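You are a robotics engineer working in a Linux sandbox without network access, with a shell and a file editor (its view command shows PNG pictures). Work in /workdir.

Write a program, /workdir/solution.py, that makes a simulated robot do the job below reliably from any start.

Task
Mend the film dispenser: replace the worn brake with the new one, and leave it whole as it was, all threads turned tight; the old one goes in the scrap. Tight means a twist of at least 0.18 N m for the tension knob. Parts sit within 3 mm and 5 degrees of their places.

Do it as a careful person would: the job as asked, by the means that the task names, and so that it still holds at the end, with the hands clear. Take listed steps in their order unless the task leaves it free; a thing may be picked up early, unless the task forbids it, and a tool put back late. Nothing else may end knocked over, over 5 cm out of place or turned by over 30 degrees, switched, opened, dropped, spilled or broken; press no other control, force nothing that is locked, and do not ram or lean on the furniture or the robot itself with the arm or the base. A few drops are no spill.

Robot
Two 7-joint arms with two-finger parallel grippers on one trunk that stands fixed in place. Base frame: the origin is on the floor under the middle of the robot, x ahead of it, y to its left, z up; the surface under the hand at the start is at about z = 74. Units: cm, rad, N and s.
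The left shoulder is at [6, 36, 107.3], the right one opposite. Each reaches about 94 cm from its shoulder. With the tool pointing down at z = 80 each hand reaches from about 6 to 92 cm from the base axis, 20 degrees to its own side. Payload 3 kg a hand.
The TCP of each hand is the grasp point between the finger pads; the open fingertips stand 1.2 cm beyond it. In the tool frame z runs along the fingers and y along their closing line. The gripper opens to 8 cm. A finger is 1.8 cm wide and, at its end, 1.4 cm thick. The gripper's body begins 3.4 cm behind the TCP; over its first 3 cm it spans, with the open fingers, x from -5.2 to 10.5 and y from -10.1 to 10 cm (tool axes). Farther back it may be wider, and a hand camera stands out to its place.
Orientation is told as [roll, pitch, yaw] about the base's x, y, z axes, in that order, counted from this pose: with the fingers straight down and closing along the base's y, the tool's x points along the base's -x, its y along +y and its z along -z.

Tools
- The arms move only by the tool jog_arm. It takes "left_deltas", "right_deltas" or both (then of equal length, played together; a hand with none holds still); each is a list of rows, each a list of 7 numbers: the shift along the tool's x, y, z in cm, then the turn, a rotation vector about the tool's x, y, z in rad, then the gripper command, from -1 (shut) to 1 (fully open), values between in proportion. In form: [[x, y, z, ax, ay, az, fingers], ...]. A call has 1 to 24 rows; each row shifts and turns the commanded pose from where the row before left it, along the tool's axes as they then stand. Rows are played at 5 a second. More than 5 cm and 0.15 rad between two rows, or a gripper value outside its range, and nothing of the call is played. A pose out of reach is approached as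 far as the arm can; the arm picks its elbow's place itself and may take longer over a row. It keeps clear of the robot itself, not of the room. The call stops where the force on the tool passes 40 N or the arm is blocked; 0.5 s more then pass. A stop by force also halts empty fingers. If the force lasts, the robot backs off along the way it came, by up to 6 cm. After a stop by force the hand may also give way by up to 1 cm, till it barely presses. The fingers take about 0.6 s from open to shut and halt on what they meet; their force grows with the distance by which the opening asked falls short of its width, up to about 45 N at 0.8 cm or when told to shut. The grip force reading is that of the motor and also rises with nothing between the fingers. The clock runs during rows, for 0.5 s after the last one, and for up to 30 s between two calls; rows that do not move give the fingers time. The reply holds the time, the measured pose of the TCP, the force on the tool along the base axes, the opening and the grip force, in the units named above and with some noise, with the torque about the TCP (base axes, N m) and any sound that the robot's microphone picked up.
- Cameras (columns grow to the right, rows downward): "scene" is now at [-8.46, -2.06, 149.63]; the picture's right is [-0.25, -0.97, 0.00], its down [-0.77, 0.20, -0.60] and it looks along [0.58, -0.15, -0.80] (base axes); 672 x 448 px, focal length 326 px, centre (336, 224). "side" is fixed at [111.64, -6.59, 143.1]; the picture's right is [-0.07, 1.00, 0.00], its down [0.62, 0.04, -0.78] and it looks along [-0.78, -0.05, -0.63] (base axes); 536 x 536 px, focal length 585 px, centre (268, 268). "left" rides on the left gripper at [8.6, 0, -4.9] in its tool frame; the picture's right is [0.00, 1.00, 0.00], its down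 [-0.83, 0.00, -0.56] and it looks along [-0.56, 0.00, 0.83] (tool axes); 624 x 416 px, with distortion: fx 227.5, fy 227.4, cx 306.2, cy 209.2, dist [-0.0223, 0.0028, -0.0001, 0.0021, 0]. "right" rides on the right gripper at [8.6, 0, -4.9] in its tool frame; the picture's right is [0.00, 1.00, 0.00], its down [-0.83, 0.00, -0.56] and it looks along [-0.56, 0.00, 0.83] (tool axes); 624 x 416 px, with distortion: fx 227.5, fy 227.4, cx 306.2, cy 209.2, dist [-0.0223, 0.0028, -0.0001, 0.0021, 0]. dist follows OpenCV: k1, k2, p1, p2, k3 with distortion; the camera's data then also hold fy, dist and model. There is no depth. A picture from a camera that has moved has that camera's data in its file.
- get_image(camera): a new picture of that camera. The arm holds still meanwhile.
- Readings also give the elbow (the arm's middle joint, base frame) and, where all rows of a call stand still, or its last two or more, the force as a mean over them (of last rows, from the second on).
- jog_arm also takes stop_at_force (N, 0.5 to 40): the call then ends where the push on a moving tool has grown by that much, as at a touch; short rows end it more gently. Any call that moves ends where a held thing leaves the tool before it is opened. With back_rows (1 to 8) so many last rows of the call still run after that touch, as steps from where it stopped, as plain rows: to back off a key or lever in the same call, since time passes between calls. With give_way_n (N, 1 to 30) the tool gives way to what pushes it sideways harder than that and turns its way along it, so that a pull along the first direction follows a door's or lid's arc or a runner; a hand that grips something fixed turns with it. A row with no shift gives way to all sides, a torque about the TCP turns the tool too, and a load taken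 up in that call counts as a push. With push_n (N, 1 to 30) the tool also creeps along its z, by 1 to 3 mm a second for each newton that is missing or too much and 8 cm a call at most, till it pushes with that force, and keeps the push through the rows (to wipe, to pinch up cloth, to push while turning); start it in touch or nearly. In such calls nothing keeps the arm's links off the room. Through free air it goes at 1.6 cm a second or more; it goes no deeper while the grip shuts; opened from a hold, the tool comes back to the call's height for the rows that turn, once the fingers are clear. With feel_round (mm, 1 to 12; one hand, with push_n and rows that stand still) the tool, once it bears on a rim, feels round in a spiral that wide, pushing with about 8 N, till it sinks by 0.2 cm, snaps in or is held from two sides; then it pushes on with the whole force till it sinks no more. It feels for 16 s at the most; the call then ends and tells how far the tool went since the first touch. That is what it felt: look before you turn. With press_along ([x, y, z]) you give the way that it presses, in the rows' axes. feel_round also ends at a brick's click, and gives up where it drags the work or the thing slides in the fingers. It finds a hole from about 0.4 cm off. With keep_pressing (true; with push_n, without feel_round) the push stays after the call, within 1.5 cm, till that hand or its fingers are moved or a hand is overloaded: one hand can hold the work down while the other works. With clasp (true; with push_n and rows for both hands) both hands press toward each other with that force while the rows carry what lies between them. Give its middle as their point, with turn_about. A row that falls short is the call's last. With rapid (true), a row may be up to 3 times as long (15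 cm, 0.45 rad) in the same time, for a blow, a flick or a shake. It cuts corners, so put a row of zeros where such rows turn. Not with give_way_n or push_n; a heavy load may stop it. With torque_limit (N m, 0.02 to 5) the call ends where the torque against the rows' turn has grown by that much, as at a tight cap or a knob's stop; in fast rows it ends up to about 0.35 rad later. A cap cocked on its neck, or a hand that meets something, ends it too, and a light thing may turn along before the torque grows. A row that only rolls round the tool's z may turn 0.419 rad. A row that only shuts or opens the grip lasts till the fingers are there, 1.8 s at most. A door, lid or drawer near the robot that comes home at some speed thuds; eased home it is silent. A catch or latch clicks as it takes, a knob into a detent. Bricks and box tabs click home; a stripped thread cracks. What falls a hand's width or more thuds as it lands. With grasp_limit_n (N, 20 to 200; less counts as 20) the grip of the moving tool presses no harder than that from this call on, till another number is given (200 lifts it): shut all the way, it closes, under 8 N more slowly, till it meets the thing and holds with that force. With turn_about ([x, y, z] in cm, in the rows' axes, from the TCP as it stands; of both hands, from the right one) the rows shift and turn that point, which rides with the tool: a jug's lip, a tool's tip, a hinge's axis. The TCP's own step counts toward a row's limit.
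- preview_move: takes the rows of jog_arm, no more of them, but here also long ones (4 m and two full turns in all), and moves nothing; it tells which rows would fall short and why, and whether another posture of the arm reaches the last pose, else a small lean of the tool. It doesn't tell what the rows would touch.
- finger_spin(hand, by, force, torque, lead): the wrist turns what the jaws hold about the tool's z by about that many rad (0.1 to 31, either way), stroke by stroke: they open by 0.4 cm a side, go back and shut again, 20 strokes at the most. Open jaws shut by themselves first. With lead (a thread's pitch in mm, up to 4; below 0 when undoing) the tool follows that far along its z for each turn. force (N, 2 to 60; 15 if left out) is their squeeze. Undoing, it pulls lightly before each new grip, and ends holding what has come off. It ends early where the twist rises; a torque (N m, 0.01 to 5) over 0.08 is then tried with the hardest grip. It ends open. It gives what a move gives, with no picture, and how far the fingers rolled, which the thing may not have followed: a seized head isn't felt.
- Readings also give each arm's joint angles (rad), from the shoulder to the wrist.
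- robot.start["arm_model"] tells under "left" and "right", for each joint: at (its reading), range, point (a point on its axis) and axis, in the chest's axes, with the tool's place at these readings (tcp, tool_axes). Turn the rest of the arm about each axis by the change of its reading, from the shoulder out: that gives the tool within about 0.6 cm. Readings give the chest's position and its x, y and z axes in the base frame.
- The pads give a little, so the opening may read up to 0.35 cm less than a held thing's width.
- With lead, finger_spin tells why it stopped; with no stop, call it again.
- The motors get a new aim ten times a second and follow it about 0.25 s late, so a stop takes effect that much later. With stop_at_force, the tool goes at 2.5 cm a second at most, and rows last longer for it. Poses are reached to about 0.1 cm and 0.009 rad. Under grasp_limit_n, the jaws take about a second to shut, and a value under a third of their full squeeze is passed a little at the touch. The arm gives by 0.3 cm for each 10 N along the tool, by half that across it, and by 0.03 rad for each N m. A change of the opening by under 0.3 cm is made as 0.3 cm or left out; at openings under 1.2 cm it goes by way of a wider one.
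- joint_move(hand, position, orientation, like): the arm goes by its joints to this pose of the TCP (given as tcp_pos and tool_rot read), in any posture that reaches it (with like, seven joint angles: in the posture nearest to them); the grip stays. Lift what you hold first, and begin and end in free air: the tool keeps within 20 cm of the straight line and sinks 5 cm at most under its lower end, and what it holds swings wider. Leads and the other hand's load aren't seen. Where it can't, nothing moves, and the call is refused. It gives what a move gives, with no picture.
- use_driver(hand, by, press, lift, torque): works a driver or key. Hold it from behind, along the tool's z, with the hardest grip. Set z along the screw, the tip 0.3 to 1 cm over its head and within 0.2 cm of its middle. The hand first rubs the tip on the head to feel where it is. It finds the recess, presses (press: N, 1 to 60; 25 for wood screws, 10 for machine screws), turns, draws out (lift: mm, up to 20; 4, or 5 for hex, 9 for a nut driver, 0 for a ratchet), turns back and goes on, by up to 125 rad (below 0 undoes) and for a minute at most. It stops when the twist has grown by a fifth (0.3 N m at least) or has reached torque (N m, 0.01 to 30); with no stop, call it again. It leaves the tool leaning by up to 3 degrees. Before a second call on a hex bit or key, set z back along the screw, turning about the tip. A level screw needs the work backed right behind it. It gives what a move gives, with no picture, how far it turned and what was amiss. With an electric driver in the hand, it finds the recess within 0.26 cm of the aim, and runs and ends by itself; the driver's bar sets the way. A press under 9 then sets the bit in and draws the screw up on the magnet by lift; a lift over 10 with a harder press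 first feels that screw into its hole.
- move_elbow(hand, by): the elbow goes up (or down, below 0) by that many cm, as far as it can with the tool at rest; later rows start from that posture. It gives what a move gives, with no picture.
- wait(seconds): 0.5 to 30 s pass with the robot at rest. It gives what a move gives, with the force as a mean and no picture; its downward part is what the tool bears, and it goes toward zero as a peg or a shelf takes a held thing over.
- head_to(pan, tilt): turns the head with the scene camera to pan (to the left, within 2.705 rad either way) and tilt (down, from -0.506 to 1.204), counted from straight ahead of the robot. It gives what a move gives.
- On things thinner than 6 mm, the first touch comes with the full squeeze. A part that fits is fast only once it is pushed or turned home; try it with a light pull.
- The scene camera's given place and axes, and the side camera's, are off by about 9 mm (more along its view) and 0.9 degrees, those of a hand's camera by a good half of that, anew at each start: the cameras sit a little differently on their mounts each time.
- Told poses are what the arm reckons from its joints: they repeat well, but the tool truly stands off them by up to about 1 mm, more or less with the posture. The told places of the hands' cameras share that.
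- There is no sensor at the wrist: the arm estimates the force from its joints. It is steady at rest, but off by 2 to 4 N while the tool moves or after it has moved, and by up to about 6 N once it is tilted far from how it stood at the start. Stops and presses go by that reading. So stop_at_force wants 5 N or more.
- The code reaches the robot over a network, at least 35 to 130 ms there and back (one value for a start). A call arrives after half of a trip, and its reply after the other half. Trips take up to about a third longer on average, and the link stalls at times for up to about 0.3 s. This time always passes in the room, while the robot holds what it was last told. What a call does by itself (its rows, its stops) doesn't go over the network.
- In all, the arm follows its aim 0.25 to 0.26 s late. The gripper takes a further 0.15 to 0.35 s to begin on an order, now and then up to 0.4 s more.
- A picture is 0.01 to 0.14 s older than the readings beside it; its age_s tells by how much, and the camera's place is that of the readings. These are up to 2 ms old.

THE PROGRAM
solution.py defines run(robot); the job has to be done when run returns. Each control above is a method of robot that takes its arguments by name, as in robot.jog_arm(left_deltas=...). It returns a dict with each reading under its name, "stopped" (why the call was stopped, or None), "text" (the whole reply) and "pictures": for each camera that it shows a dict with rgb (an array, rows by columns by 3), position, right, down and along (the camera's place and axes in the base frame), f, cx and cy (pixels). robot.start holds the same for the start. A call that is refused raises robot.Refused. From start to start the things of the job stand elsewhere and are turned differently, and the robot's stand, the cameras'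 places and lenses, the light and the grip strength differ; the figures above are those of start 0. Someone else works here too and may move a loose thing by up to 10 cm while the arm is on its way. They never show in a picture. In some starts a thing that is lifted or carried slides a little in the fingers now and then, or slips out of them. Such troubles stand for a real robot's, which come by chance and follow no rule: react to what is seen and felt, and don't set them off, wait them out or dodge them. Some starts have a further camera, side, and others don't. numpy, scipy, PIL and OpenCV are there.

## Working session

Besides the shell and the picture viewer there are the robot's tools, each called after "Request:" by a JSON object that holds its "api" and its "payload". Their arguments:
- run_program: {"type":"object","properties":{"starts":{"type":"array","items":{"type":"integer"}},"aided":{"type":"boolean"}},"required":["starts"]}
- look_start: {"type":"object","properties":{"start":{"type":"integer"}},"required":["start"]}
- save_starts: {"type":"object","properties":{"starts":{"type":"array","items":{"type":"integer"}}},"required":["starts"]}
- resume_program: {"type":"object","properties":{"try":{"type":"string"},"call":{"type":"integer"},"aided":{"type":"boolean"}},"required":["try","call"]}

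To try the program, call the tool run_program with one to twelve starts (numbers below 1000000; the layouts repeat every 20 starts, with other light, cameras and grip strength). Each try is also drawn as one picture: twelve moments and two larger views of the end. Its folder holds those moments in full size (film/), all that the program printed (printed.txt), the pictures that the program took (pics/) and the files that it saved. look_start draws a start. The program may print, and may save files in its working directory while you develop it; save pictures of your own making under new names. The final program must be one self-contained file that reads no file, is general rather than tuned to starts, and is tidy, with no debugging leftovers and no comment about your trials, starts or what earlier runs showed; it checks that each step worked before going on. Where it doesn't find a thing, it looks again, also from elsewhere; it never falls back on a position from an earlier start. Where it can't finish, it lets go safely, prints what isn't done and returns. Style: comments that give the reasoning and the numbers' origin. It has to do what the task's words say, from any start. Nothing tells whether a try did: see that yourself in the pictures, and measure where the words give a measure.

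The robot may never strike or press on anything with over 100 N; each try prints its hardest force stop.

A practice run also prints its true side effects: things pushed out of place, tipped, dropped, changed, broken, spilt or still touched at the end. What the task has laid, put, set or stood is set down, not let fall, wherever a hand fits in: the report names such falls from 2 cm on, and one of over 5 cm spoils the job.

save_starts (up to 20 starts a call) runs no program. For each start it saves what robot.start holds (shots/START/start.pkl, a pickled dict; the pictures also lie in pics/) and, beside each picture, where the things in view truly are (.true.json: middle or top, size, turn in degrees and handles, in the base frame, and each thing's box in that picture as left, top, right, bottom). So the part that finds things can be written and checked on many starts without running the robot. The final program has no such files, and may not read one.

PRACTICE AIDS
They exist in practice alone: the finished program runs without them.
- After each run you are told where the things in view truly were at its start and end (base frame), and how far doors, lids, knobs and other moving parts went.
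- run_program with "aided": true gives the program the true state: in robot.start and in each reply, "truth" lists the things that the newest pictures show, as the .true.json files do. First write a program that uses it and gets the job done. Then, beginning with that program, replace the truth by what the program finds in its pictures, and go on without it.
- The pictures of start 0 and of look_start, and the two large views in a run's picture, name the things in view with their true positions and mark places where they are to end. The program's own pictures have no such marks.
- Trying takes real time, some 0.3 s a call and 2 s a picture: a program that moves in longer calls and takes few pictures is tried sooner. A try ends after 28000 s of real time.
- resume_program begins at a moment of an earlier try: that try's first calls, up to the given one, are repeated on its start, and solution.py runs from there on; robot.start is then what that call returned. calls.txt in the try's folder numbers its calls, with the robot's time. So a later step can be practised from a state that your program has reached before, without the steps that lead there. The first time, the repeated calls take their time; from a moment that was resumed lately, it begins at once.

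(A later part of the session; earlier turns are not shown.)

Request:
{"api": "run_program", "payload": {"starts": [1,3,5,8,12,16], "aided": true}}

```text
start 1: the program ran to its end; ended at 35 s after 32 calls; force stops 0; side effects: wrapper brake is still touched; picture: runs/012_start1/film.png
truly, at the start (base frame, cm): film dispenser stand middle [40.8, -3.6, 81.7], turned -93.0 degrees; new brake middle [54.4, -3.3, 75.6], turned -11.0 degrees; narrow film roll middle [40.8, -3.6, 81.8], turned -93.0 degrees; top hub middle [40.8, -3.6, 86.4], turned -93.0 degrees; tension knob middle [40.8, -3.6, 89.2], turned -93.0 degrees; worn brake middle [40.8, -3.6, 77.2], turned -93.0 degrees; scrap top [48.0, 12.8, 74.4], turned 90.0 degrees; caster wheel middle [53.4, 27.5, 81.7], turned to 0.0 degrees (shut 0.0, open 360.0); caster wheel middle [53.4, 34.5, 81.7], turned to 0.0 degrees (shut 0.0, open 360.0); caster wheel middle [45.4, 27.5, 81.7], turned to -0.0 degrees (shut 0.0, open 360.0); brake caster middle [53.2, 27.5, 78.4], turned 0.0 degrees; caster wheel middle [45.4, 34.5, 81.7], turned to -0.0 degrees (shut 0.0, open 360.0); brake caster middle [53.2, 34.5, 78.4], turned 0.0 degrees; plain caster middle [44.3, 27.5, 78.4], turned 0.0 degrees; caster block middle [48.0, 31.0, 75.7], turned -90.0 degrees; scrap tray middle [48.0, 12.8, 75.4], turned -90.0 degrees
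truly, at the end (base frame, cm): film dispenser stand middle [40.8, -3.6, 81.7], turned -93.0 degrees; new brake middle [54.4, -3.3, 94.1], turned -11.0 degrees; narrow film roll middle [40.8, -3.6, 81.8], turned -93.0 degrees; top hub middle [40.8, -3.6, 86.4], turned -93.0 degrees; tension knob middle [40.8, -3.6, 89.2], turned -93.0 degrees; worn brake middle [40.8, -3.6, 77.2], turned -93.0 degrees; scrap top [48.0, 12.8, 74.4], turned 90.0 degrees; dispenser leaflet middle [76.1, -7.7, 87.3], turned -71.0 degrees; scrap tray middle [48.0, 12.8, 75.4], turned -90.0 degrees; caster wheel middle [53.4, 27.5, 81.7], turned to 0.0 degrees (shut 0.0, open 360.0); caster wheel middle [45.4, 34.5, 81.7], turned to -0.0 degrees (shut 0.0, open 360.0); hook pack middle [54.5, -31.5, 75.0], turned -92.0 degrees; caster wheel middle [45.4, 27.5, 81.7], turned to -0.0 degrees (shut 0.0, open 360.0); brake caster middle [53.2, 27.5, 78.4], turned 0.0 degrees; caster wheel middle [53.4, 34.5, 81.7], turned to 0.0 degrees (shut 0.0, open 360.0); screw tin middle [44.5, -31.5, 75.0], turned -100.0 degrees
truly, parts that move: caster wheel turns from 0 (shut) to 360 (open) degrees: 0 at the start, 0 to 0 on the way, 0 at the end; caster wheel turns from 0 (shut) to 360 (open) degrees: 0 at the start, 0 to 0 on the way, 0 at the end; caster wheel turns from 0 (shut) to 360 (open) degrees: -0 at the start, -0 to -0 on the way, -0 at the end; caster wheel turns from 0 (shut) to 360 (open) degrees: -0 at the start, -0 to -0 on the way, -0 at the end

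start 3: the program crashed; ended at 0 s after 1 calls; force stops 0; side effects: none; picture: runs/012_start3/film.png
truly, at the start (base frame, cm): film dispenser stand middle [38.2, -17.1, 81.7], turned -104.0 degrees; new brake middle [51.9, -9.1, 75.6], turned -16.0 degrees; narrow film roll middle [38.2, -17.1, 81.8], turned -104.0 degrees; top hub middle [38.2, -17.1, 86.4], turned -104.0 degrees; tension knob middle [38.2, -17.1, 89.2], turned -104.0 degrees; worn brake middle [38.2, -17.1, 77.2], turned -104.0 degrees; scrap top [48.0, 7.8, 74.4], turned 90.0 degrees; screw tin middle [44.5, -36.5, 75.0], turned -100.0 degrees; dispenser leaflet middle [79.5, 0.6, 87.3], turned -91.0 degrees; caster wheel middle [53.4, 22.5, 81.7], turned to 0.0 degrees (shut 0.0, open 360.0); hook pack middle [54.5, -36.5, 75.0], turned -92.0 degrees; doorstop middle [34.0, -36.5, 75.1], turned 175.0 degrees; pin pack middle [51.5, -44.2, 75.0], turned -84.0 degrees; remote middle [36.5, -44.2, 74.9], turned -87.0 degrees; caster wheel middle [45.4, 22.5, 81.7], turned to -0.0 degrees (shut 0.0, open 360.0); scrap tray middle [48.0, 7.8, 75.4], turned -90.0 degrees
truly, at the end (base frame, cm): film dispenser stand middle [38.2, -17.1, 81.7], turned -104.0 degrees; new brake middle [51.9, -9.1, 75.6], turned -16.0 degrees; narrow film roll middle [38.2, -17.1, 81.8], turned -104.0 degrees; top hub middle [38.2, -17.1, 86.4], turned -104.0 degrees; tension knob middle [38.2, -17.1, 89.2], turned -104.0 degrees; worn brake middle [38.2, -17.1, 77.2], turned -104.0 degrees; scrap top [48.0, 7.8, 74.4], turned 90.0 degrees; screw tin middle [44.5, -36.5, 75.0], turned -100.0 degrees; dispenser leaflet middle [79.5, 0.6, 87.3], turned -91.0 degrees; caster wheel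 middle [53.4, 22.5, 81.7], turned to 0.0 degrees (shut 0.0, open 360.0); hook pack middle [54.5, -36.5, 75.0], turned -92.0 degrees; doorstop middle [34.0, -36.5, 75.1], turned 175.0 degrees; pin pack middle [51.5, -44.2, 75.0], turned -84.0 degrees; remote middle [36.5, -44.2, 74.9], turned -87.0 degrees; caster wheel middle [45.4, 22.5, 81.7], turned to -0.0 degrees (shut 0.0, open 360.0); scrap tray middle [48.0, 7.8, 75.4], turned -90.0 degrees
truly, parts that move: caster wheel turns from 0 (shut) to 360 (open) degrees: 0 at the start, 0 to 0 on the way, 0 at the end; caster wheel turns from 0 (shut) to 360 (open) degrees: -0 at the start, -0 to -0 on the way, -0 at the end
Traceback (most recent call last):
  File "solution.py", line 61, in run
    b.note(robot.jog_arm(left_deltas=[[-d[0]/10,d[1]/10,-d[2]/10,0,0,0,1]]*10))
           ~~~~~~~~~~~~~^^^^^^^^^^^^^^^^^^^^^^^^^^^^^^^^^^^^^^^^^^^^^^^^^^^^^^
Refused: row 1 steps farther than a row can; nothing moved

start 5: the program ran to its end; ended at 31 s after 32 calls; force stops 0; side effects: wrapper brake is still touched; picture: runs/012_start5/film.png
truly, at the start (base frame, cm): film dispenser stand middle [34.9, 0.5, 81.7], turned -90.0 degrees; new brake middle [47.7, -12.7, 75.6], turned -134.0 degrees; narrow film roll middle [34.9, 0.5, 81.8], turned -90.0 degrees; top hub middle [34.9, 0.5, 86.4], turned -90.0 degrees; tension knob middle [34.9, 0.5, 89.2], turned -90.0 degrees; worn brake middle [34.9, 0.5, 77.2], turned -90.0 degrees; scrap top [52.0, 9.3, 74.4], turned -22.0 degrees; caster wheel middle [53.4, 37.5, 81.7], turned to 0.0 degrees (shut 0.0, open 360.0); caster wheel middle [45.4, 37.5, 81.7], turned to -0.0 degrees (shut 0.0, open 360.0); brake caster middle [53.2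, 37.5, 78.4], turned 0.0 degrees; caster wheel middle [53.4, 44.5, 81.7], turned to 0.0 degrees (shut 0.0, open 360.0); dispenser leaflet middle [75.4, 6.6, 87.3], turned -78.0 degrees; plain caster middle [44.2, 37.5, 78.4], turned 0.0 degrees; scrap tray middle [52.0, 9.3, 75.4], turned 158.0 degrees; caster wheel middle [45.4, 44.5, 81.7], turned to -0.0 degrees (shut 0.0, open 360.0); hook pack middle [54.5, -21.5, 75.0], turned -92.0 degrees
truly, at the end (base frame, cm): film dispenser stand middle [34.9, 0.5, 81.7], turned -90.0 degrees; new brake middle [47.6, -12.7, 94.2], turned -134.0 degrees; narrow film roll middle [34.9, 0.5, 81.8], turned -90.0 degrees; top hub middle [34.9, 0.5, 86.4], turned -90.0 degrees; tension knob middle [34.9, 0.5, 89.2], turned -90.0 degrees; worn brake middle [34.9, 0.5, 77.2], turned -90.0 degrees; scrap top [52.0, 9.3, 74.4], turned -22.0 degrees; screw tin middle [44.5, -21.5, 75.0], turned -100.0 degrees; hook pack middle [54.5, -21.5, 75.0], turned -92.0 degrees; pin pack middle [51.5, -29.2, 75.0], turned -84.0 degrees; doorstop middle [34.0, -21.5, 75.1], turned 175.0 degrees; remote middle [36.5, -29.2, 74.9], turned -87.0 degrees; scrap tray middle [52.0, 9.3, 75.4], turned 158.0 degrees; caster wheel middle [45.4, 44.5, 81.7], turned to -0.0 degrees (shut 0.0, open 360.0); caster wheel middle [45.4, 37.5, 81.7], turned to -0.0 degrees (shut 0.0, open 360.0); red parts box inner wall middle [44.5, -38.1, 74.1], turned to -0.0 degrees (shut 90.0, open 0.0)
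truly, parts that move: caster wheel turns from 0 (shut) to 360 (open) degrees: 0 at the start, 0 to 0 on the way, 0 at the end; caster wheel turns from 0 (shut) to 360 (open) degrees: -0 at the start, -0 to -0 on the way, -0 at the end; caster wheel turns from 0 (shut) to 360 (open) degrees: 0 at the start, 0 to 0 on the way, 0 at the end; caster wheel turns from 0 (shut) to 360 (open) degrees: -0 at the start, -0 to -0 on the way, -0 at the end; red parts box inner wall turns from 90 (shut) to 0 (open) degrees: -0 at the start, -0 to -0 on the way, -0 at the end; red parts box wall top turns from 90 (shut) to 0 (open) degrees: -0 at the start, -0 to -0 on the way, -0 at the end; caster wheel turns from 0 (shut) to 360 (open) degrees: -0 at the start, -0 to -0 on the way, -0 at the end; red parts box front wall turns from 90 (shut) to 0 (open) degrees: -0 at the start, -0 to -0 on the way, -0 at the end

start 8: the program crashed; ended at 16 s after 15 calls; force stops 0; side effects: none; picture: runs/012_start8/film.png
truly, at the start (base frame, cm): film dispenser stand middle [70.5, -1.5, 81.7], turned -91.0 degrees; new brake middle [76.3, -14.2, 75.6], turned 179.0 degrees; narrow film roll middle [70.5, -1.5, 81.8], turned -91.0 degrees; top hub middle [70.5, -1.5, 86.4], turned -91.0 degrees; tension knob middle [70.5, -1.5, 89.2], turned -91.0 degrees; worn brake middle [70.5, -1.5, 77.2], turned -91.0 degrees; scrap top [73.0, 17.8, 74.4], turned 90.0 degrees; caster wheel middle [70.4, 32.5, 81.7], turned to -0.0 degrees (shut 0.0, open 360.0); caster wheel middle [78.4, 32.5, 81.7], turned to 0.0 degrees (shut 0.0, open 360.0); caster wheel middle [70.4, 39.5, 81.7], turned to -0.0 degrees (shut 0.0, open 360.0); plain caster middle [69.3, 32.5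, 78.4], turned 0.0 degrees; caster wheel middle [78.4, 39.5, 81.7], turned to 0.0 degrees (shut 0.0, open 360.0); brake caster middle [78.2, 32.5, 78.4], turned 0.0 degrees; plain caster middle [69.3, 39.5, 78.4], turned 0.0 degrees; scrap tray middle [73.0, 17.8, 75.4], turned -90.0 degrees; caster block middle [73.0, 36.0, 75.7], turned -90.0 degrees
truly, at the end (base frame, cm): film dispenser stand middle [70.5, -1.5, 81.7], turned -91.0 degrees; new brake middle [76.3, -14.2, 75.6], turned 179.0 degrees; narrow film roll middle [70.5, -1.5, 81.8], turned -91.0 degrees; top hub middle [70.5, -1.5, 86.4], turned -91.0 degrees; tension knob middle [70.5, -1.5, 89.2], turned -91.0 degrees; worn brake middle [70.5, -1.5, 77.2], turned -91.0 degrees; scrap top [73.0, 17.8, 74.4], turned 90.0 degrees; screw tin middle [69.5, -26.5, 75.0], turned -100.0 degrees; hook pack middle [79.5, -26.5, 75.0], turned -92.0 degrees; doorstop middle [59.0, -26.5, 75.1], turned 175.0 degrees; scrap tray middle [73.0, 17.8, 75.4], turned -90.0 degrees; pin pack middle [76.5, -34.2, 75.0], turned -84.0 degrees; dispenser leaflet middle [98.7, 14.3, 87.3], turned -73.0 degrees; remote middle [61.5, -34.2, 74.9], turned -87.0 degrees; end bumper middle [58.5, 36.5, 75.3], turned -90.0 degrees; caster wheel middle [70.4, 32.5, 81.7], turned to -0.0 degrees (shut 0.0, open 360.0)
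truly, parts that move: caster wheel turns from 0 (shut) to 360 (open) degrees: -0 at the start, -0 to -0 on the way, -0 at the end; caster wheel turns from 0 (shut) to 360 (open) degrees: 0 at the start, 0 to 0 on the way, 0 at the end; caster wheel turns from 0 (shut) to 360 (open) degrees: -0 at the start, -0 to -0 on the way, -0 at the end; caster wheel turns from 0 (shut) to 360 (open) degrees: 0 at the start, 0 to 0 on the way, 0 at the end; caster wheel turns from 0 (shut) to 360 (open) degrees: -0 at the start, -0 to -0 on the way, -0 at the end
Traceback (most recent call last):
  File "solution.py", line 68, in run
    b.go([*b.xy(NB),97],az,0,ang=.35,hold=1); b.pic('find')
    ~~~~^^^^^^^^^^^^^^^^^^^^^^^^^^^^^^^^^^^^
  File "solution.py", line 40, in go
    if np.linalg.norm(s.pos-p)>1: raise RuntimeError('short')
                                  ^^^^^^^^^^^^^^^^^^^^^^^^^^^
RuntimeError: short

start 12: the program ran to its end; ended at 32 s after 32 calls; force stops 0; side effects: wrapper brake is still touched; picture: runs/012_start12/film.png
truly, at the start (base frame, cm): film dispenser stand middle [53.6, -8.9, 81.7], turned -91.0 degrees; new brake middle [39.1, -15.5, 75.6], turned 120.0 degrees; narrow film roll middle [53.6, -8.9, 81.8], turned -91.0 degrees; top hub middle [53.6, -8.9, 86.4], turned -91.0 degrees; tension knob middle [53.6, -8.9, 89.2], turned -91.0 degrees; worn brake middle [53.6, -8.9, 77.2], turned -91.0 degrees; scrap top [36.8, 2.5, 74.4], turned 32.0 degrees; caster wheel middle [53.4, 27.5, 81.7], turned to 0.0 degrees (shut 0.0, open 360.0); caster wheel middle [45.4, 27.5, 81.7], turned to -0.0 degrees (shut 0.0, open 360.0); brake caster middle [53.2, 27.5, 78.4], turned 0.0 degrees; caster wheel middle [53.4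, 34.5, 81.7], turned to 0.0 degrees (shut 0.0, open 360.0); caster wheel middle [45.4, 34.5, 81.7], turned to -0.0 degrees (shut 0.0, open 360.0); brake caster middle [53.2, 34.5, 78.4], turned 0.0 degrees; plain caster middle [44.2, 27.5, 78.4], turned 0.0 degrees; screw tin middle [44.5, -31.5, 75.0], turned -100.0 degrees; dispenser leaflet middle [79.5, -2.1, 87.3], turned -83.0 degrees
truly, at the end (base frame, cm): film dispenser stand middle [53.6, -8.9, 81.7], turned -91.0 degrees; new brake middle [39.1, -15.6, 94.0], turned 120.0 degrees; narrow film roll middle [53.6, -8.9, 81.8], turned -91.0 degrees; top hub middle [53.6, -8.9, 86.4], turned -91.0 degrees; tension knob middle [53.6, -8.9, 89.2], turned -91.0 degrees; worn brake middle [53.6, -8.9, 77.2], turned -91.0 degrees; scrap top [36.8, 2.5, 74.4], turned 32.0 degrees; screw tin middle [44.5, -31.5, 75.0], turned -100.0 degrees; doorstop middle [34.0, -31.5, 75.1], turned 175.0 degrees; scrap tray middle [36.8, 2.5, 75.4], turned -148.0 degrees; hook pack middle [54.5, -31.5, 75.0], turned -92.0 degrees; remote middle [36.5, -39.2, 74.9], turned -87.0 degrees; pin pack middle [51.5, -39.2, 75.0], turned -84.0 degrees; caster wheel middle [45.4, 34.5, 81.7], turned to -0.0 degrees (shut 0.0, open 360.0); caster wheel middle [53.4, 34.5, 81.7], turned to 0.0 degrees (shut 0.0, open 360.0); plain caster middle [44.2, 34.5, 78.4], turned 0.0 degrees
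truly, parts that move: caster wheel turns from 0 (shut) to 360 (open) degrees: 0 at the start, 0 to 0 on the way, 0 at the end; caster wheel turns from 0 (shut) to 360 (open) degrees: -0 at the start, -0 to -0 on the way, -0 at the end; caster wheel turns from 0 (shut) to 360 (open) degrees: 0 at the start, 0 to 0 on the way, 0 at the end; caster wheel turns from 0 (shut) to 360 (open) degrees: -0 at the start, -0 to -0 on the way, -0 at the end; red parts box inner wall turns from 90 (shut) to 0 (open) degrees: -0 at the start, -0 to -0 on the way, -0 at the end; caster wheel turns from 0 (shut) to 360 (open) degrees: -0 at the start, -0 to -0 on the way, -0 at the end; red parts box wall top turns from 90 (shut) to 0 (open) degrees: -0 at the start, -0 to -0 on the way, -0 at the end

start 16: the program ran to its end; ended at 30 s after 32 calls; force stops 0; side effects: wrapper brake is still touched; picture: runs/012_start16/film.png
truly, at the start (base frame, cm): film dispenser stand middle [36.1, -6.9, 81.7], turned -77.0 degrees; new brake middle [52.5, -23.6, 75.6], turned -11.0 degrees; narrow film roll middle [36.1, -6.9, 81.8], turned -77.0 degrees; top hub middle [36.1, -6.9, 86.4], turned -77.0 degrees; tension knob middle [36.1, -6.9, 89.2], turned -77.0 degrees; worn brake middle [36.1, -6.9, 77.2], turned -77.0 degrees; scrap top [52.8, 0.6, 74.4], turned -92.0 degrees; caster wheel middle [45.4, 27.5, 81.7], turned to -0.0 degrees (shut 0.0, open 360.0); scrap tray middle [52.8, 0.6, 75.4], turned 88.0 degrees; caster wheel middle [53.4, 27.5, 81.7], turned to 0.0 degrees (shut 0.0, open 360.0); plain caster middle [44.3, 27.5, 78.4], turned 0.0 degrees; brake caster middle [53.2, 27.5, 78.4], turned 0.0 degrees; caster wheel middle [45.4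, 34.5, 81.7], turned to -0.0 degrees (shut 0.0, open 360.0); hook pack middle [54.5, -31.5, 75.0], turned -92.0 degrees; caster wheel middle [53.4, 34.5, 81.7], turned to 0.0 degrees (shut 0.0, open 360.0); plain caster middle [44.3, 34.5, 78.4], turned 0.0 degrees
truly, at the end (base frame, cm): film dispenser stand middle [36.1, -6.9, 81.7], turned -77.0 degrees; new brake middle [52.1, -23.4, 94.0], turned 0.0 degrees; narrow film roll middle [36.1, -6.9, 81.8], turned -77.0 degrees; top hub middle [36.1, -6.9, 86.4], turned -77.0 degrees; tension knob middle [36.1, -6.9, 89.2], turned -77.0 degrees; worn brake middle [36.1, -6.9, 77.2], turned -77.0 degrees; scrap top [52.8, 0.6, 74.4], turned -92.0 degrees; hook pack middle [54.5, -31.5, 75.0], turned -92.0 degrees; screw tin middle [44.5, -31.5, 75.0], turned -100.0 degrees; pin pack middle [51.5, -39.2, 75.0], turned -84.0 degrees; dispenser leaflet middle [72.2, -8.6, 87.3], turned -93.0 degrees; doorstop middle [34.0, -31.5, 75.1], turned 175.0 degrees; remote middle [36.5, -39.2, 74.9], turned -87.0 degrees; scrap tray middle [52.8, 0.6, 75.4], turned 88.0 degrees; red parts box inner wall middle [44.5, -48.1, 74.1], turned to -0.0 degrees (shut 90.0, open 0.0); caster wheel middle [45.4, 34.5, 81.7], turned to -0.0 degrees (shut 0.0, open 360.0)
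truly, parts that move: caster wheel turns from 0 (shut) to 360 (open) degrees: -0 at the start, -0 to -0 on the way, -0 at the end; caster wheel turns from 0 (shut) to 360 (open) degrees: 0 at the start, 0 to 0 on the way, 0 at the end; caster wheel turns from 0 (shut) to 360 (open) degrees: -0 at the start, -0 to -0 on the way, -0 at the end; caster wheel turns from 0 (shut) to 360 (open) degrees: 0 at the start, 0 to 0 on the way, 0 at the end; caster wheel turns from 0 (shut) to 360 (open) degrees: -0 at the start, -0 to -0 on the way, -0 at the end; red parts box inner wall turns from 90 (shut) to 0 (open) degrees: -0 at the start, -0 to -0 on the way, -0 at the end; red parts box wall top turns from 90 (shut) to 0 (open) degrees: -0 at the start, -0 to -0 on the way, -0 at the end; red parts box left front ear turns from 90 (shut) to 0 (open) degrees: -0 at the start, -0 to -0 on the way, -0 at the end
```

```bash
cd /workdir; for R in runs/012*; do echo $R $(stat -c %y $R/log.txt); grep -o 'brake [0-9. -]*' $R/log.txt | head -5 | uniq | tr '\n' ';'; echo; grep '##' $R/log.txt | cut -c4-150 | sed 's/ None//; s/carry //' | awk '{k=$0; sub(/^[0-9.]+ /,"",k); sub(/ [0-9.]+$/,"",k); if(k!=p) print; p=k}'; grep 'heard\|stopped\|reach' $R/log.txt | cut -c1-300; done
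```

```text
runs/012_start1 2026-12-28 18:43:34.354906570 +0000
brake 54.4 -3.3 75.6 ;
held 27.1 [0.1 0.  0.9] 0 3.51 33.8
28.2 [0.  0.  0.9] 0 3.51 33.7
29.6 [0.1 0.1 0.9] 0 3.51 33.8
30.7 [0.1 0.  0.9] 0 3.51 34.0
31.7 [ 0.1 -0.   0.9] 0 3.51 34.2
33.0 [0.  0.1 0.9] 0 3.51 33.8
34.2 [ 0.  -0.   0.9] 0 3.51 34.4
end 34.2 [ 0.  -0.   0.8] 0 3.51 34.4
runs/012_start12 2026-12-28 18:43:33.036969557 +0000
brake 39.1 -15.5 75.6 ;
held 24.7 [0.  0.  0.9] 0 3.56 27.2
25.9 [-0.  -0.   0.9] 0 3.56 27.2
27.1 [-0.1  0.   1. ] 0 3.56 26.9
28.1 [-0.  -0.   0.9] 0 3.56 27.1
29.1 [0.  0.  0.9] 0 3.56 26.7
30.3 [ 0.  -0.   0.9] 0 3.56 27.1
31.5 [ 0. -0.  1.] 0 3.56 26.7
end 31.5 [ 0. -0.  1.] 0 3.56 26.7
runs/012_start16 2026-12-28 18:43:35.023951689 +0000
brake 52.5 -23.6 75.6 ;
held 23.8 [-0.5  0.   1. ] 0 3.52 20.8
24.8 [-0.4  0.1  1. ] 0 3.52 21.1
26.9 [-0.5  0.1  0.9] 0 3.52 21.3
27.8 [-0.4  0.1  1. ] 0 3.52 20.8
30.2 [-0.4  0.2  1. ] 0 3.52 21.3
end 30.2 [-0.4  0.2  1. ] 0 3.52 21.3
runs/012_start3 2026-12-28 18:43:07.787476359 +0000

runs/012_start5 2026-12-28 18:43:32.311041098 +0000
brake 47.7 -12.7 75.6 ;
held 24.2 [ 0.1 -0.   0.8] 0 3.57 44.3
25.2 [0.1 0.  0.8] 0 3.57 43.7
26.4 [-0.   0.   0.9] 0 3.57 44.1
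27.4 [ 0.1 -0.   0.9] 0 3.57 44.4
28.3 [ 0.  -0.   0.8] 0 3.57 43.8
29.5 [ 0.  -0.   0.9] 0 3.57 44.3
30.7 [-0.  -0.   0.8] 0 3.57 43.7
end 30.7 [-0.  -0.   0.8] 0 3.57 43.7
runs/012_start8 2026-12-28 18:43:30.360614293 +0000
brake 76.3 -14.2 75.6 ;
14 jog 16.3 72.21 -7.28 98.19 | 0.012 0.538 -0.47 F 0.6 -1.6 -2.3 Tz 0.04 w 7.99 0.1 right hand out of reach, approached as far as the arm can: row 3 (row 3: the arm is stretched; short by 1.4 cm and 0.192 rad) brake 76.3 -14.2 75.6 y179 t0
```

```bash
cd /workdir; ls; ls runs; cat lib1.py; echo ------; cat body.py; echo ------; cat kin_t.py; echo -----; cat mont.py
```

```text
__pycache__
body.py
kin_t.py
lib0.py
lib1.py
mont.py
pics
runs
shots
solution.py
start0
t.py
v
002_start0
003_start0
004_start0
005_start0
006_start0
007_start0
008_start0
009_start0
010_start0
011_start0
011_start5
011_start8
012_start1
012_start12
012_start16
012_start3
012_start5
012_start8
import numpy as np, cv2, pickle, builtins, time
from scipy.spatial.transform import Rotation as Rot
_LOG=open('log.txt','w',buffering=1)
def log(*a): builtins.print(*a,file=_LOG)
R0=np.diag([-1.,1.,-1.])
K,HB,RL,WB,NB,ST='tension knob','top hub','narrow film roll','worn brake','new brake','film dispenser stand'
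def rot(a): return Rot.from_euler('xyz',a).as_matrix()@R0
class Bot:
    def __init__(s,robot,h='right'):
        s.r=robot; s.h=h; s.last={}; s.truth={}; s.n=0; s.calls=0; s.note(robot.start); s.watch=[]
        s.grip=-1. if s.last[h+'_grasp_force']>5 else min(1,s.w/4-1)
        q=s.last[h+'_joint angles']; s.a=np.array([0,0,q[0]+q[2]-q[6]]); s.sync()
    def note(s,o):
        s.last={**s.last,**o}; h=s.h
        for t in (o.get('truth') or []): s.truth[t['name']]=t
        s.pos=np.array(s.last[h+'_tcp_pos'],float); s.w=s.last[h+'_gripper_width']; s.F=np.array(s.last[h+'_force'])
        return o
    def sync(s):
        s.p=s.pos.copy(); a=np.array(s.last[s.h+'_tool_rot'],float)
        a[2]+=2*np.pi*np.round((s.a[2]-a[2])/2/np.pi); s.a=a
    def rows(s,way,step=4.5,ang=.14):
        p,a=s.p,s.a; out=[]
        for p1,a1 in way:
            n=int(max(1,np.ceil(np.linalg.norm(p1-p)/step),np.ceil(np.linalg.norm(a1-a)/ang)))
            for i in range(n):
                Ra,Rb=rot(a+(a1-a)*i/n),rot(a+(a1-a)*(i+1)/n)
                out.append([*map(float,Ra.T@(p1-p)/n),*map(float,Rot.from_matrix(Ra.T@Rb).as_rotvec()),s.grip])
            p,a=p1,a1
        return out
    def go(s,p=None,yaw=None,pitch=None,step=4.5,w=None,dz=0,ang=.14,hold=0,**kw):
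        p=(s.p if p is None else np.array(p,float))+[0,0,dz]
        a=np.array([0,s.a[1] if pitch is None else pitch,s.a[2] if yaw is None else yaw])
        if w is not None: s.grip=w/4-1
        if ang>.15: kw['rapid']=True
        rows=s.rows([(p,a)],step,ang)+[[0]*6+[s.grip]]*hold
        for i in range(0,len(rows),24):
            o=s.jog(rows[i:i+24],**kw)
            if o['stopped']: s.p=s.pos.copy(); s.a=a; return o
        s.p,s.a=p,a
        if np.linalg.norm(s.pos-p)>1: raise RuntimeError('short')
        return o
    def jog(s,rows,**kw): return s.call('jog_arm',**{s.h+'_deltas':rows},**kw)
    def call(s,name,**kw):
        o=s.note(getattr(s.r,name)(**kw)); h=s.h; s.calls+=1
        f=lambda v:' '.join(map(str,v))
        ex=[l for l in o['text'].split('\n') if not l.startswith(('left','right_','right j','clock','chest','head','stops so'))]
        ex=[e.replace('(right hand): the force on the tool changed by as much as was asked; the commanded pose now lies on the row\'s line, as far along as the tool got','F') for e in ex]
        tr=[f"{n.split()[-1]} {f(t['centre'])} y{t['yaw']:.0f} t{t['tilt']}" for n in s.watch for t in [s.truth[n]]]
        log(s.calls,name[:3],o['clock'],f(o[h+'_tcp_pos']),'|',f(o[h+'_tool_rot']),'F',f(o[h+'_force']),'Tz',o[h+'_wrist_torque'][2],'w',s.w,o[h+'_grasp_force'],*ex,*tr)
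        return o
    def width(s,w,**kw):
        s.grip=float(np.clip(w/4-1,-1,1)); return s.jog([[0]*6+[s.grip]],**kw)
    def pic(s,tag='',c=None):
        c=c or s.h; o=s.note(s.r.get_image(camera=c)); p=o['pictures'][c]; s.calls+=1
        pickle.dump({'pic':p,'truth':o.get('truth'),'last':{k:v for k,v in s.last.items() if k!='pictures'}},open(f'p{s.n:02d}_{tag}.pkl','wb')); s.n+=1
        return p
    def xy(s,n): return np.array(s.truth[n].get('centre',s.truth[n].get('top'))[:2])
------
def run(robot):
    b=Bot(robot); D=b.xy(ST)+np.random.default_rng(int(b.pos[0]*100)).normal(0,.7,2)
    lp=np.array(b.last['left_tcp_pos']); d=np.array([40,48,112])-lp
    b.note(robot.jog_arm(left_deltas=[[-d[0]/10,d[1]/10,-d[2]/10,0,0,0,1]]*10))
    b.pic('scene','scene')
    az=np.arctan2(D[1]+36,D[0]-6)
    def at(r,t,z): return [*(D+r*np.array([np.cos(az),np.sin(az)])+t*np.array([-np.sin(az),np.cos(az)])),z]
    for (r,t,z),yaw,pitch in(((-8,-6,108),0,0),((0,0,96),1.4,0),((-8,0,106),2.8,0),((-1,0,96),2.8,0),((-4,5,106),-1.4,0),((0,0,99),-1.6,.9)):
        b.go(at(r,t,z),az+yaw,pitch,ang=.35,hold=2); b.pic('cal')
    b.watch=[NB]
    b.go([*b.xy(NB),97],az,0,ang=.35,hold=1); b.pic('find')
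    N=b.xy(NB); dd=D-N; yaw=np.arctan2(dd[1],dd[0])
    if abs(yaw-az-.7)>2.4: yaw+=2*np.pi*np.sign(az+.7-yaw)
    b.go([*N,97],yaw,ang=.35)
    for z in(86,82): b.go([*b.xy(NB),z],hold=1); b.pic('find')
    b.go([*b.xy(NB),76.5],step=1.5); b.width(0); b.pic('held')
    def rel(tag):
        t=b.truth[NB]; log('##',tag,b.last['clock'],np.round(rot(b.last['right_tool_rot']).T@(np.array(t['centre'])-b.pos),1),t['tilt'],b.w,b.last['right_grasp_force'],b.last['stopped'])
    rel('held'); N=b.p[:2].copy()
    for p in ([*N,82],[*N,95],[*(N+[0,-8]),95],[*N,95],[*N,85],[*N,95]):
        b.go(p); rel('carry')
    b.pic('carried'); rel('end'); b.pic('scene','scene')
------
import numpy as np,pickle,time
from scipy.spatial.transform import Rotation as Rot
import cv2
d=pickle.load(open('shots/0/start.pkl','rb'))
R0=np.diag([-1.,1,-1])
def rot(a): return Rot.from_euler('xyz',a).as_matrix()@R0
class Chain:
    def __init__(s,d,h):
        m=d['arm_model'][h]; c=np.array(d['chest position'])
        s.q0=np.array(m['at']); s.lo,s.hi=np.array(m['range']).T; s.pt=np.array(m['point'])+c; s.ax=np.array(m['axis']); s.tcp=np.array(m['tcp'])+c; s.R=np.array(m['tool_axes']).T
    def fk(s,q):
        R=np.eye(3);t=np.zeros(3);P=[];A=[]
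        for i in range(7):
            P.append(R@s.pt[i]+t);A.append(R@s.ax[i])
            Q=cv2.Rodrigues(s.ax[i]*(q[i]-s.q0[i]))[0]
            t=t+R@(s.pt[i]-Q@s.pt[i]);R=R@Q
        return R@s.tcp+t,R@s.R,np.array(P),np.array(A)
    def ik(s,p,R,q,n=40):
        for i in range(n):
            t,Q,P,A=s.fk(q)
            e=np.r_[(p-t)/30,cv2.Rodrigues(R@Q.T)[0].ravel()]
            J=np.vstack([np.cross(A,t-P).T/30,A.T])
            Ji=J.T@np.linalg.inv(J@J.T+1e-4*np.eye(6))
            g=np.maximum(0,.7-(q-s.lo))-np.maximum(0,.7-(s.hi-q))
            g[2]-=.02*q[2]
            dq=Ji@e+(g-Ji@J@g)*.5*(i<n-3)
            q=np.clip(q+dq*min(1,.3/max(abs(dq).max(),1e-9)),s.lo,s.hi)
        return q,np.linalg.norm(e)
if __name__=='__main__':
  for h in('right','left'):
    c=Chain(d,h); print(h,'heading  ',*[f'{a:5d}' for a in range(-180,181,30)])
    for xy in[(33,-26),(34,-34),(35,0),(44,-11),(40,-18),(56,-1),(56,-20),(70,-1),(76,-14),(48,13),(73,18),(37,2)]:
        out=[]
        for a in range(-180,181,30):
            best=-1
            for yaw in np.radians([a+180,a-180,a-540,a+540]):
                az=np.arctan2(xy[1]-c.pt[0,1],xy[0]-6)
                j7=(az-yaw)*(1 if h=='right' else -1)
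                if not -4.8<j7<3.2: continue
                q=c.q0; m=9
                y0=az-np.clip(j7,-3,1.5)*(1 if h=='right' else -1)
                for f in np.linspace(0,1,5): q,e=c.ik(np.array([*xy,94]),rot([0,0,y0*f]),q,8)
                for f in np.linspace(0,1,5): q,e=c.ik(np.array([*xy,94]),rot([0,1.1*f,y0+(yaw-y0)*f]),q,10)
                for z in (94,86,77):
                    q,e=c.ik(np.array([*xy,z]),rot([0,1.1,yaw]),q,20); m=min(m,min((q-c.lo).min(),(c.hi-q).min()) if e<.01 else -1)
                best=max(best,m)
            out.append(best)
        print(f'{str(xy):15s}',*[f'{m:5.2f}' if m>=0 else '    -' for m in out])
-----
import sys,cv2,numpy as np,pickle
def load(f):
    if f.endswith('.pkl'): return np.ascontiguousarray(pickle.load(open(f,'rb'))['pic']['rgb'][...,::-1])
    return cv2.imread(f)
def mont(ims,cols,out,labels=None):
    H=max(i.shape[0] for i in ims);W=max(i.shape[1] for i in ims)
    L=[]
    for k,i in enumerate(ims):
        c=np.zeros((H,W,3),np.uint8); c[:i.shape[0],:i.shape[1]]=i
        if labels: cv2.putText(c,labels[k],(3,14),0,.45,(0,0,0),3); cv2.putText(c,labels[k],(3,14),0,.45,(0,255,255),1)
        L.append(c)
    while len(L)%cols: L.append(L[0]*0)
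    cv2.imwrite(out,np.vstack([np.hstack(L[k:k+cols]) for k in range(0,len(L),cols)]))
if __name__=='__main__':
    out,cols,sc=sys.argv[1],int(sys.argv[2]),float(sys.argv[3])
    ims=[];lab=[]
    for f in sys.argv[4:]:
        box=None
        if '@' in f: f,box=f.split('@'); box=list(map(int,box.split(',')))
        import glob; f=sorted(glob.glob(f))[0]; i=load(f)
        if box: i=i[box[1]:box[3],box[0]:box[2]]
        ims.append(cv2.resize(i,None,fx=sc,fy=sc,interpolation=cv2.INTER_CUBIC if sc>1 else cv2.INTER_AREA)); lab.append(f.split('/')[-1][:-4])
    mont(ims,cols,out,lab)
```

```bash
cd /workdir; ls runs/*/ | head -200; cat runs/012_start16/log.txt | head -80
```

```text
runs/002_start0/:
calls.txt
film.png
p00_leaf.pkl
p01_a.pkl
p02_top.pkl
p03_b.pkl
p04_c.pkl
p05_d.pkl
p06_e.pkl
p07_brake.pkl
p08_.pkl
p09_.pkl
printed.txt
solution.py

runs/003_start0/:
calls.txt
film.png
p00_pre.pkl
p01_held.pkl
p02_turn.pkl
p03_turn.pkl
p04_turn.pkl
p05_turn.pkl
p06_turn.pkl
p07_turn.pkl
p08_turn.pkl
p09_turn.pkl
p10_spin.pkl
p11_spin.pkl
p12_spin.pkl
p13_spin.pkl
printed.txt
solution.py

runs/004_start0/:
calls.txt
film.png
log.txt
p00_spin.pkl
p01_knobup.pkl
printed.txt
solution.py

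runs/005_start0/:
calls.txt
film.png
log.txt
p00_pull.pkl
p01_pull.pkl
p02_pull.pkl
p03_knobup.pkl
p04_carry.pkl
p05_down.pkl
p06_parked.pkl
p07_hubtop.pkl
p08_hubup.pkl
p09_carry.pkl
p10_down.pkl
p11_parked.pkl
p12_rolltop.pkl
p13_rollup.pkl
p14_carry.pkl
p15_down.pkl
p16_parked.pkl
p17_wornA.pkl
p18_wornB.pkl
p19_wornC.pkl
p20_.pkl
p21_.pkl
printed.txt
solution.py

runs/006_start0/:
calls.txt
film.png
log.txt
p00_handside.pkl
p01_handside2.pkl
p02_handside3.pkl
p03_handfront.pkl
p04_handback.pkl
printed.txt
solution.py

runs/007_start0/:
calls.txt
film.png
log.txt
p00_carry.pkl
p01_down.pkl
p02_parked.pkl
p03_hubtop.pkl
p04_hubup.pkl
p05_carry.pkl
p06_down.pkl
p07_parked.pkl
p08_rolltop.pkl
p09_rollup.pkl
p10_carry.pkl
p11_down.pkl
p12_parked.pkl
p13_wornA.pkl
p14_wornB.pkl
p15_wornC.pkl
p16_wornD.pkl
p17_wornE.pkl
p18_wornF.pkl
p19_side.pkl
printed.txt
solution.py

runs/008_start0/:
calls.txt
film.png
log.txt
p00_over.pkl
p01_held.pkl
p02_up.pkl
p03_tray.pkl
p04_tray2.pkl
p05_s.pkl
p06_s.pkl
p07_intray.pkl
p08_new.pkl
p09_new.pkl
p10_new.pkl
p11_heldnew.pkl
p12_overrod.pkl
p13_on.pkl
p14_seat.pkl
p15_done.pkl
p16_find.pkl
p17_find.pkl
p18_find.pkl
p19_over.pkl
p20_seat.pkl
p21_done.pkl
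p22_find.pkl
p23_find.pkl
p24_find.pkl
p25_over.pkl
p26_seat.pkl
p27_done.pkl
p28_find.pkl
p29_find.pkl
p30_find.pkl
p31_over.pkl
p32_seat.pkl
printed.txt
solution.py

runs/009_start0/:
calls.txt
film
film.png
log.txt
p00_back.pkl
p01_in.pkl
p02_in.pkl
p03_in.pkl
p04_in.pkl
p05_in.pkl
p06_in.pkl
p07_in.pkl
p08_in.pkl
p09_tight.pkl
p10_tight.pkl
pics
printed.txt
solution.py

runs/010_start0/:
calls.txt
film
film.png
log.txt
p00_.pkl
p01_.pkl
p02_.pkl
p03_.pkl
p04_.pkl
p05_.pkl
p06_.pkl
p07_.pkl
p08_.pkl
p09_.pkl
p10_.pkl
p11_.pkl
pics
printed.txt
solution.py

runs/011_start0/:
calls.txt
film
film.png
log.txt
p00_.pkl
2 jog 4.8 34.48 -16.56 107.98 | 0.0 0.0 0.775 F 0.6 -0.6 0.6 Tz 0.09 w 8.0 0.1
4 jog 6.6 36.02 -6.7 95.95 | 0.004 -0.001 2.175 F 0.0 0.0 0.2 Tz 0.01 w 8.0 0.1
6 jog 8.4 30.32 -12.34 105.97 | 0.002 0.002 -2.712 F 0.0 0.1 -1.4 Tz 0.11 w 8.0 0.0
8 jog 10.0 35.3 -7.41 96.0 | 0.004 0.002 -2.714 F -0.6 0.1 0.7 Tz 0.06 w 8.0 0.0
10 jog 13.4 29.61 -5.94 105.96 | 0.004 -0.002 -0.63 F 0.6 -0.4 -0.1 Tz 0.08 w 8.0 0.0
12 jog 15.0 36.05 -6.67 98.98 | 0.004 0.896 -0.824 F 1.5 -2.6 -3.9 Tz 0.05 w 8.0 0.1
14 jog 17.0 52.47 -23.62 96.97 | 0.0 0.002 0.776 F -0.9 0.0 -0.5 Tz 0.15 w 8.0 0.1 brake 52.5 -23.6 75.6 y-11 t0
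16 jog 18.6 52.54 -23.56 96.98 | 0.0 0.004 2.347 F -0.8 -0.3 0.0 Tz 0.08 w 8.0 0.0 brake 52.5 -23.6 75.6 y-11 t0
17 jog 20.0 52.46 -23.54 85.92 | 0.0 0.003 2.34 F -0.2 0.5 -0.6 Tz 0.23 w 8.0 0.1 brake 52.5 -23.6 75.6 y-11 t0
19 jog 21.0 52.5 -23.54 81.96 | 0.002 -0.002 2.341 F -0.5 -1.0 0.2 Tz 0.05 w 8.0 0.0 brake 52.5 -23.6 75.6 y-11 t0
21 jog 22.4 52.5 -23.57 76.47 | 0.002 0.0 2.341 F -0.5 -0.6 2.1 Tz 0.12 w 8.0 0.0 brake 52.5 -23.6 75.6 y-11 t0
22 jog 23.8 52.46 -23.6 76.56 | 0.002 0.0 2.341 F 0.4 -0.9 4.6 Tz 0.14 w 3.52 20.8 brake 52.1 -23.3 75.6 y0 t0
## held 23.8 [-0.5  0.   1. ] 0 3.52 20.8 None
24 jog 24.8 52.47 -23.53 81.95 | 0.004 -0.002 2.339 F 0.1 0.1 -1.7 Tz 0.01 w 3.52 21.1 brake 52.1 -23.3 81.0 y0 t0
## carry 24.8 [-0.4  0.1  1. ] 0 3.52 21.1 None
25 jog 25.9 52.45 -23.54 94.87 | 0.004 -0.002 2.341 F -0.9 -0.3 -1.6 Tz 0.07 w 3.52 21.2 brake 52.1 -23.3 93.9 y0 t0
## carry 25.9 [-0.4  0.1  1. ] 0 3.52 21.2 None
26 jog 26.9 52.49 -31.56 94.94 | 0.002 0.0 2.341 F -1.2 0.4 -0.3 Tz 0.06 w 3.52 21.3 brake 52.1 -31.3 94.0 y0 t0
## carry 26.9 [-0.5  0.1  0.9] 0 3.52 21.3 None
27 jog 27.8 52.46 -23.49 94.96 | 0.004 0.0 2.342 F -0.8 -1.8 0.0 Tz 0.1 w 3.52 20.8 brake 52.1 -23.3 94.0 y0 t0
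## carry 27.8 [-0.4  0.1  1. ] 0 3.52 20.8 None
28 jog 29.1 52.46 -23.54 84.93 | 0.002 0.0 2.341 F -0.1 -0.6 -0.1 Tz 0.09 w 3.52 21.1 brake 52.1 -23.3 83.9 y0 t0
## carry 29.1 [-0.4  0.1  1. ] 0 3.52 21.1 None
29 jog 30.2 52.49 -23.57 94.97 | 0.004 -0.002 2.342 F 0.0 0.5 -1.6 Tz 0.06 w 3.52 21.3 brake 52.1 -23.4 94.0 y0 t0
## carry 30.2 [-0.4  0.2  1. ] 0 3.52 21.3 None
## end 30.2 [-0.4  0.2  1. ] 0 3.52 21.3 None
```

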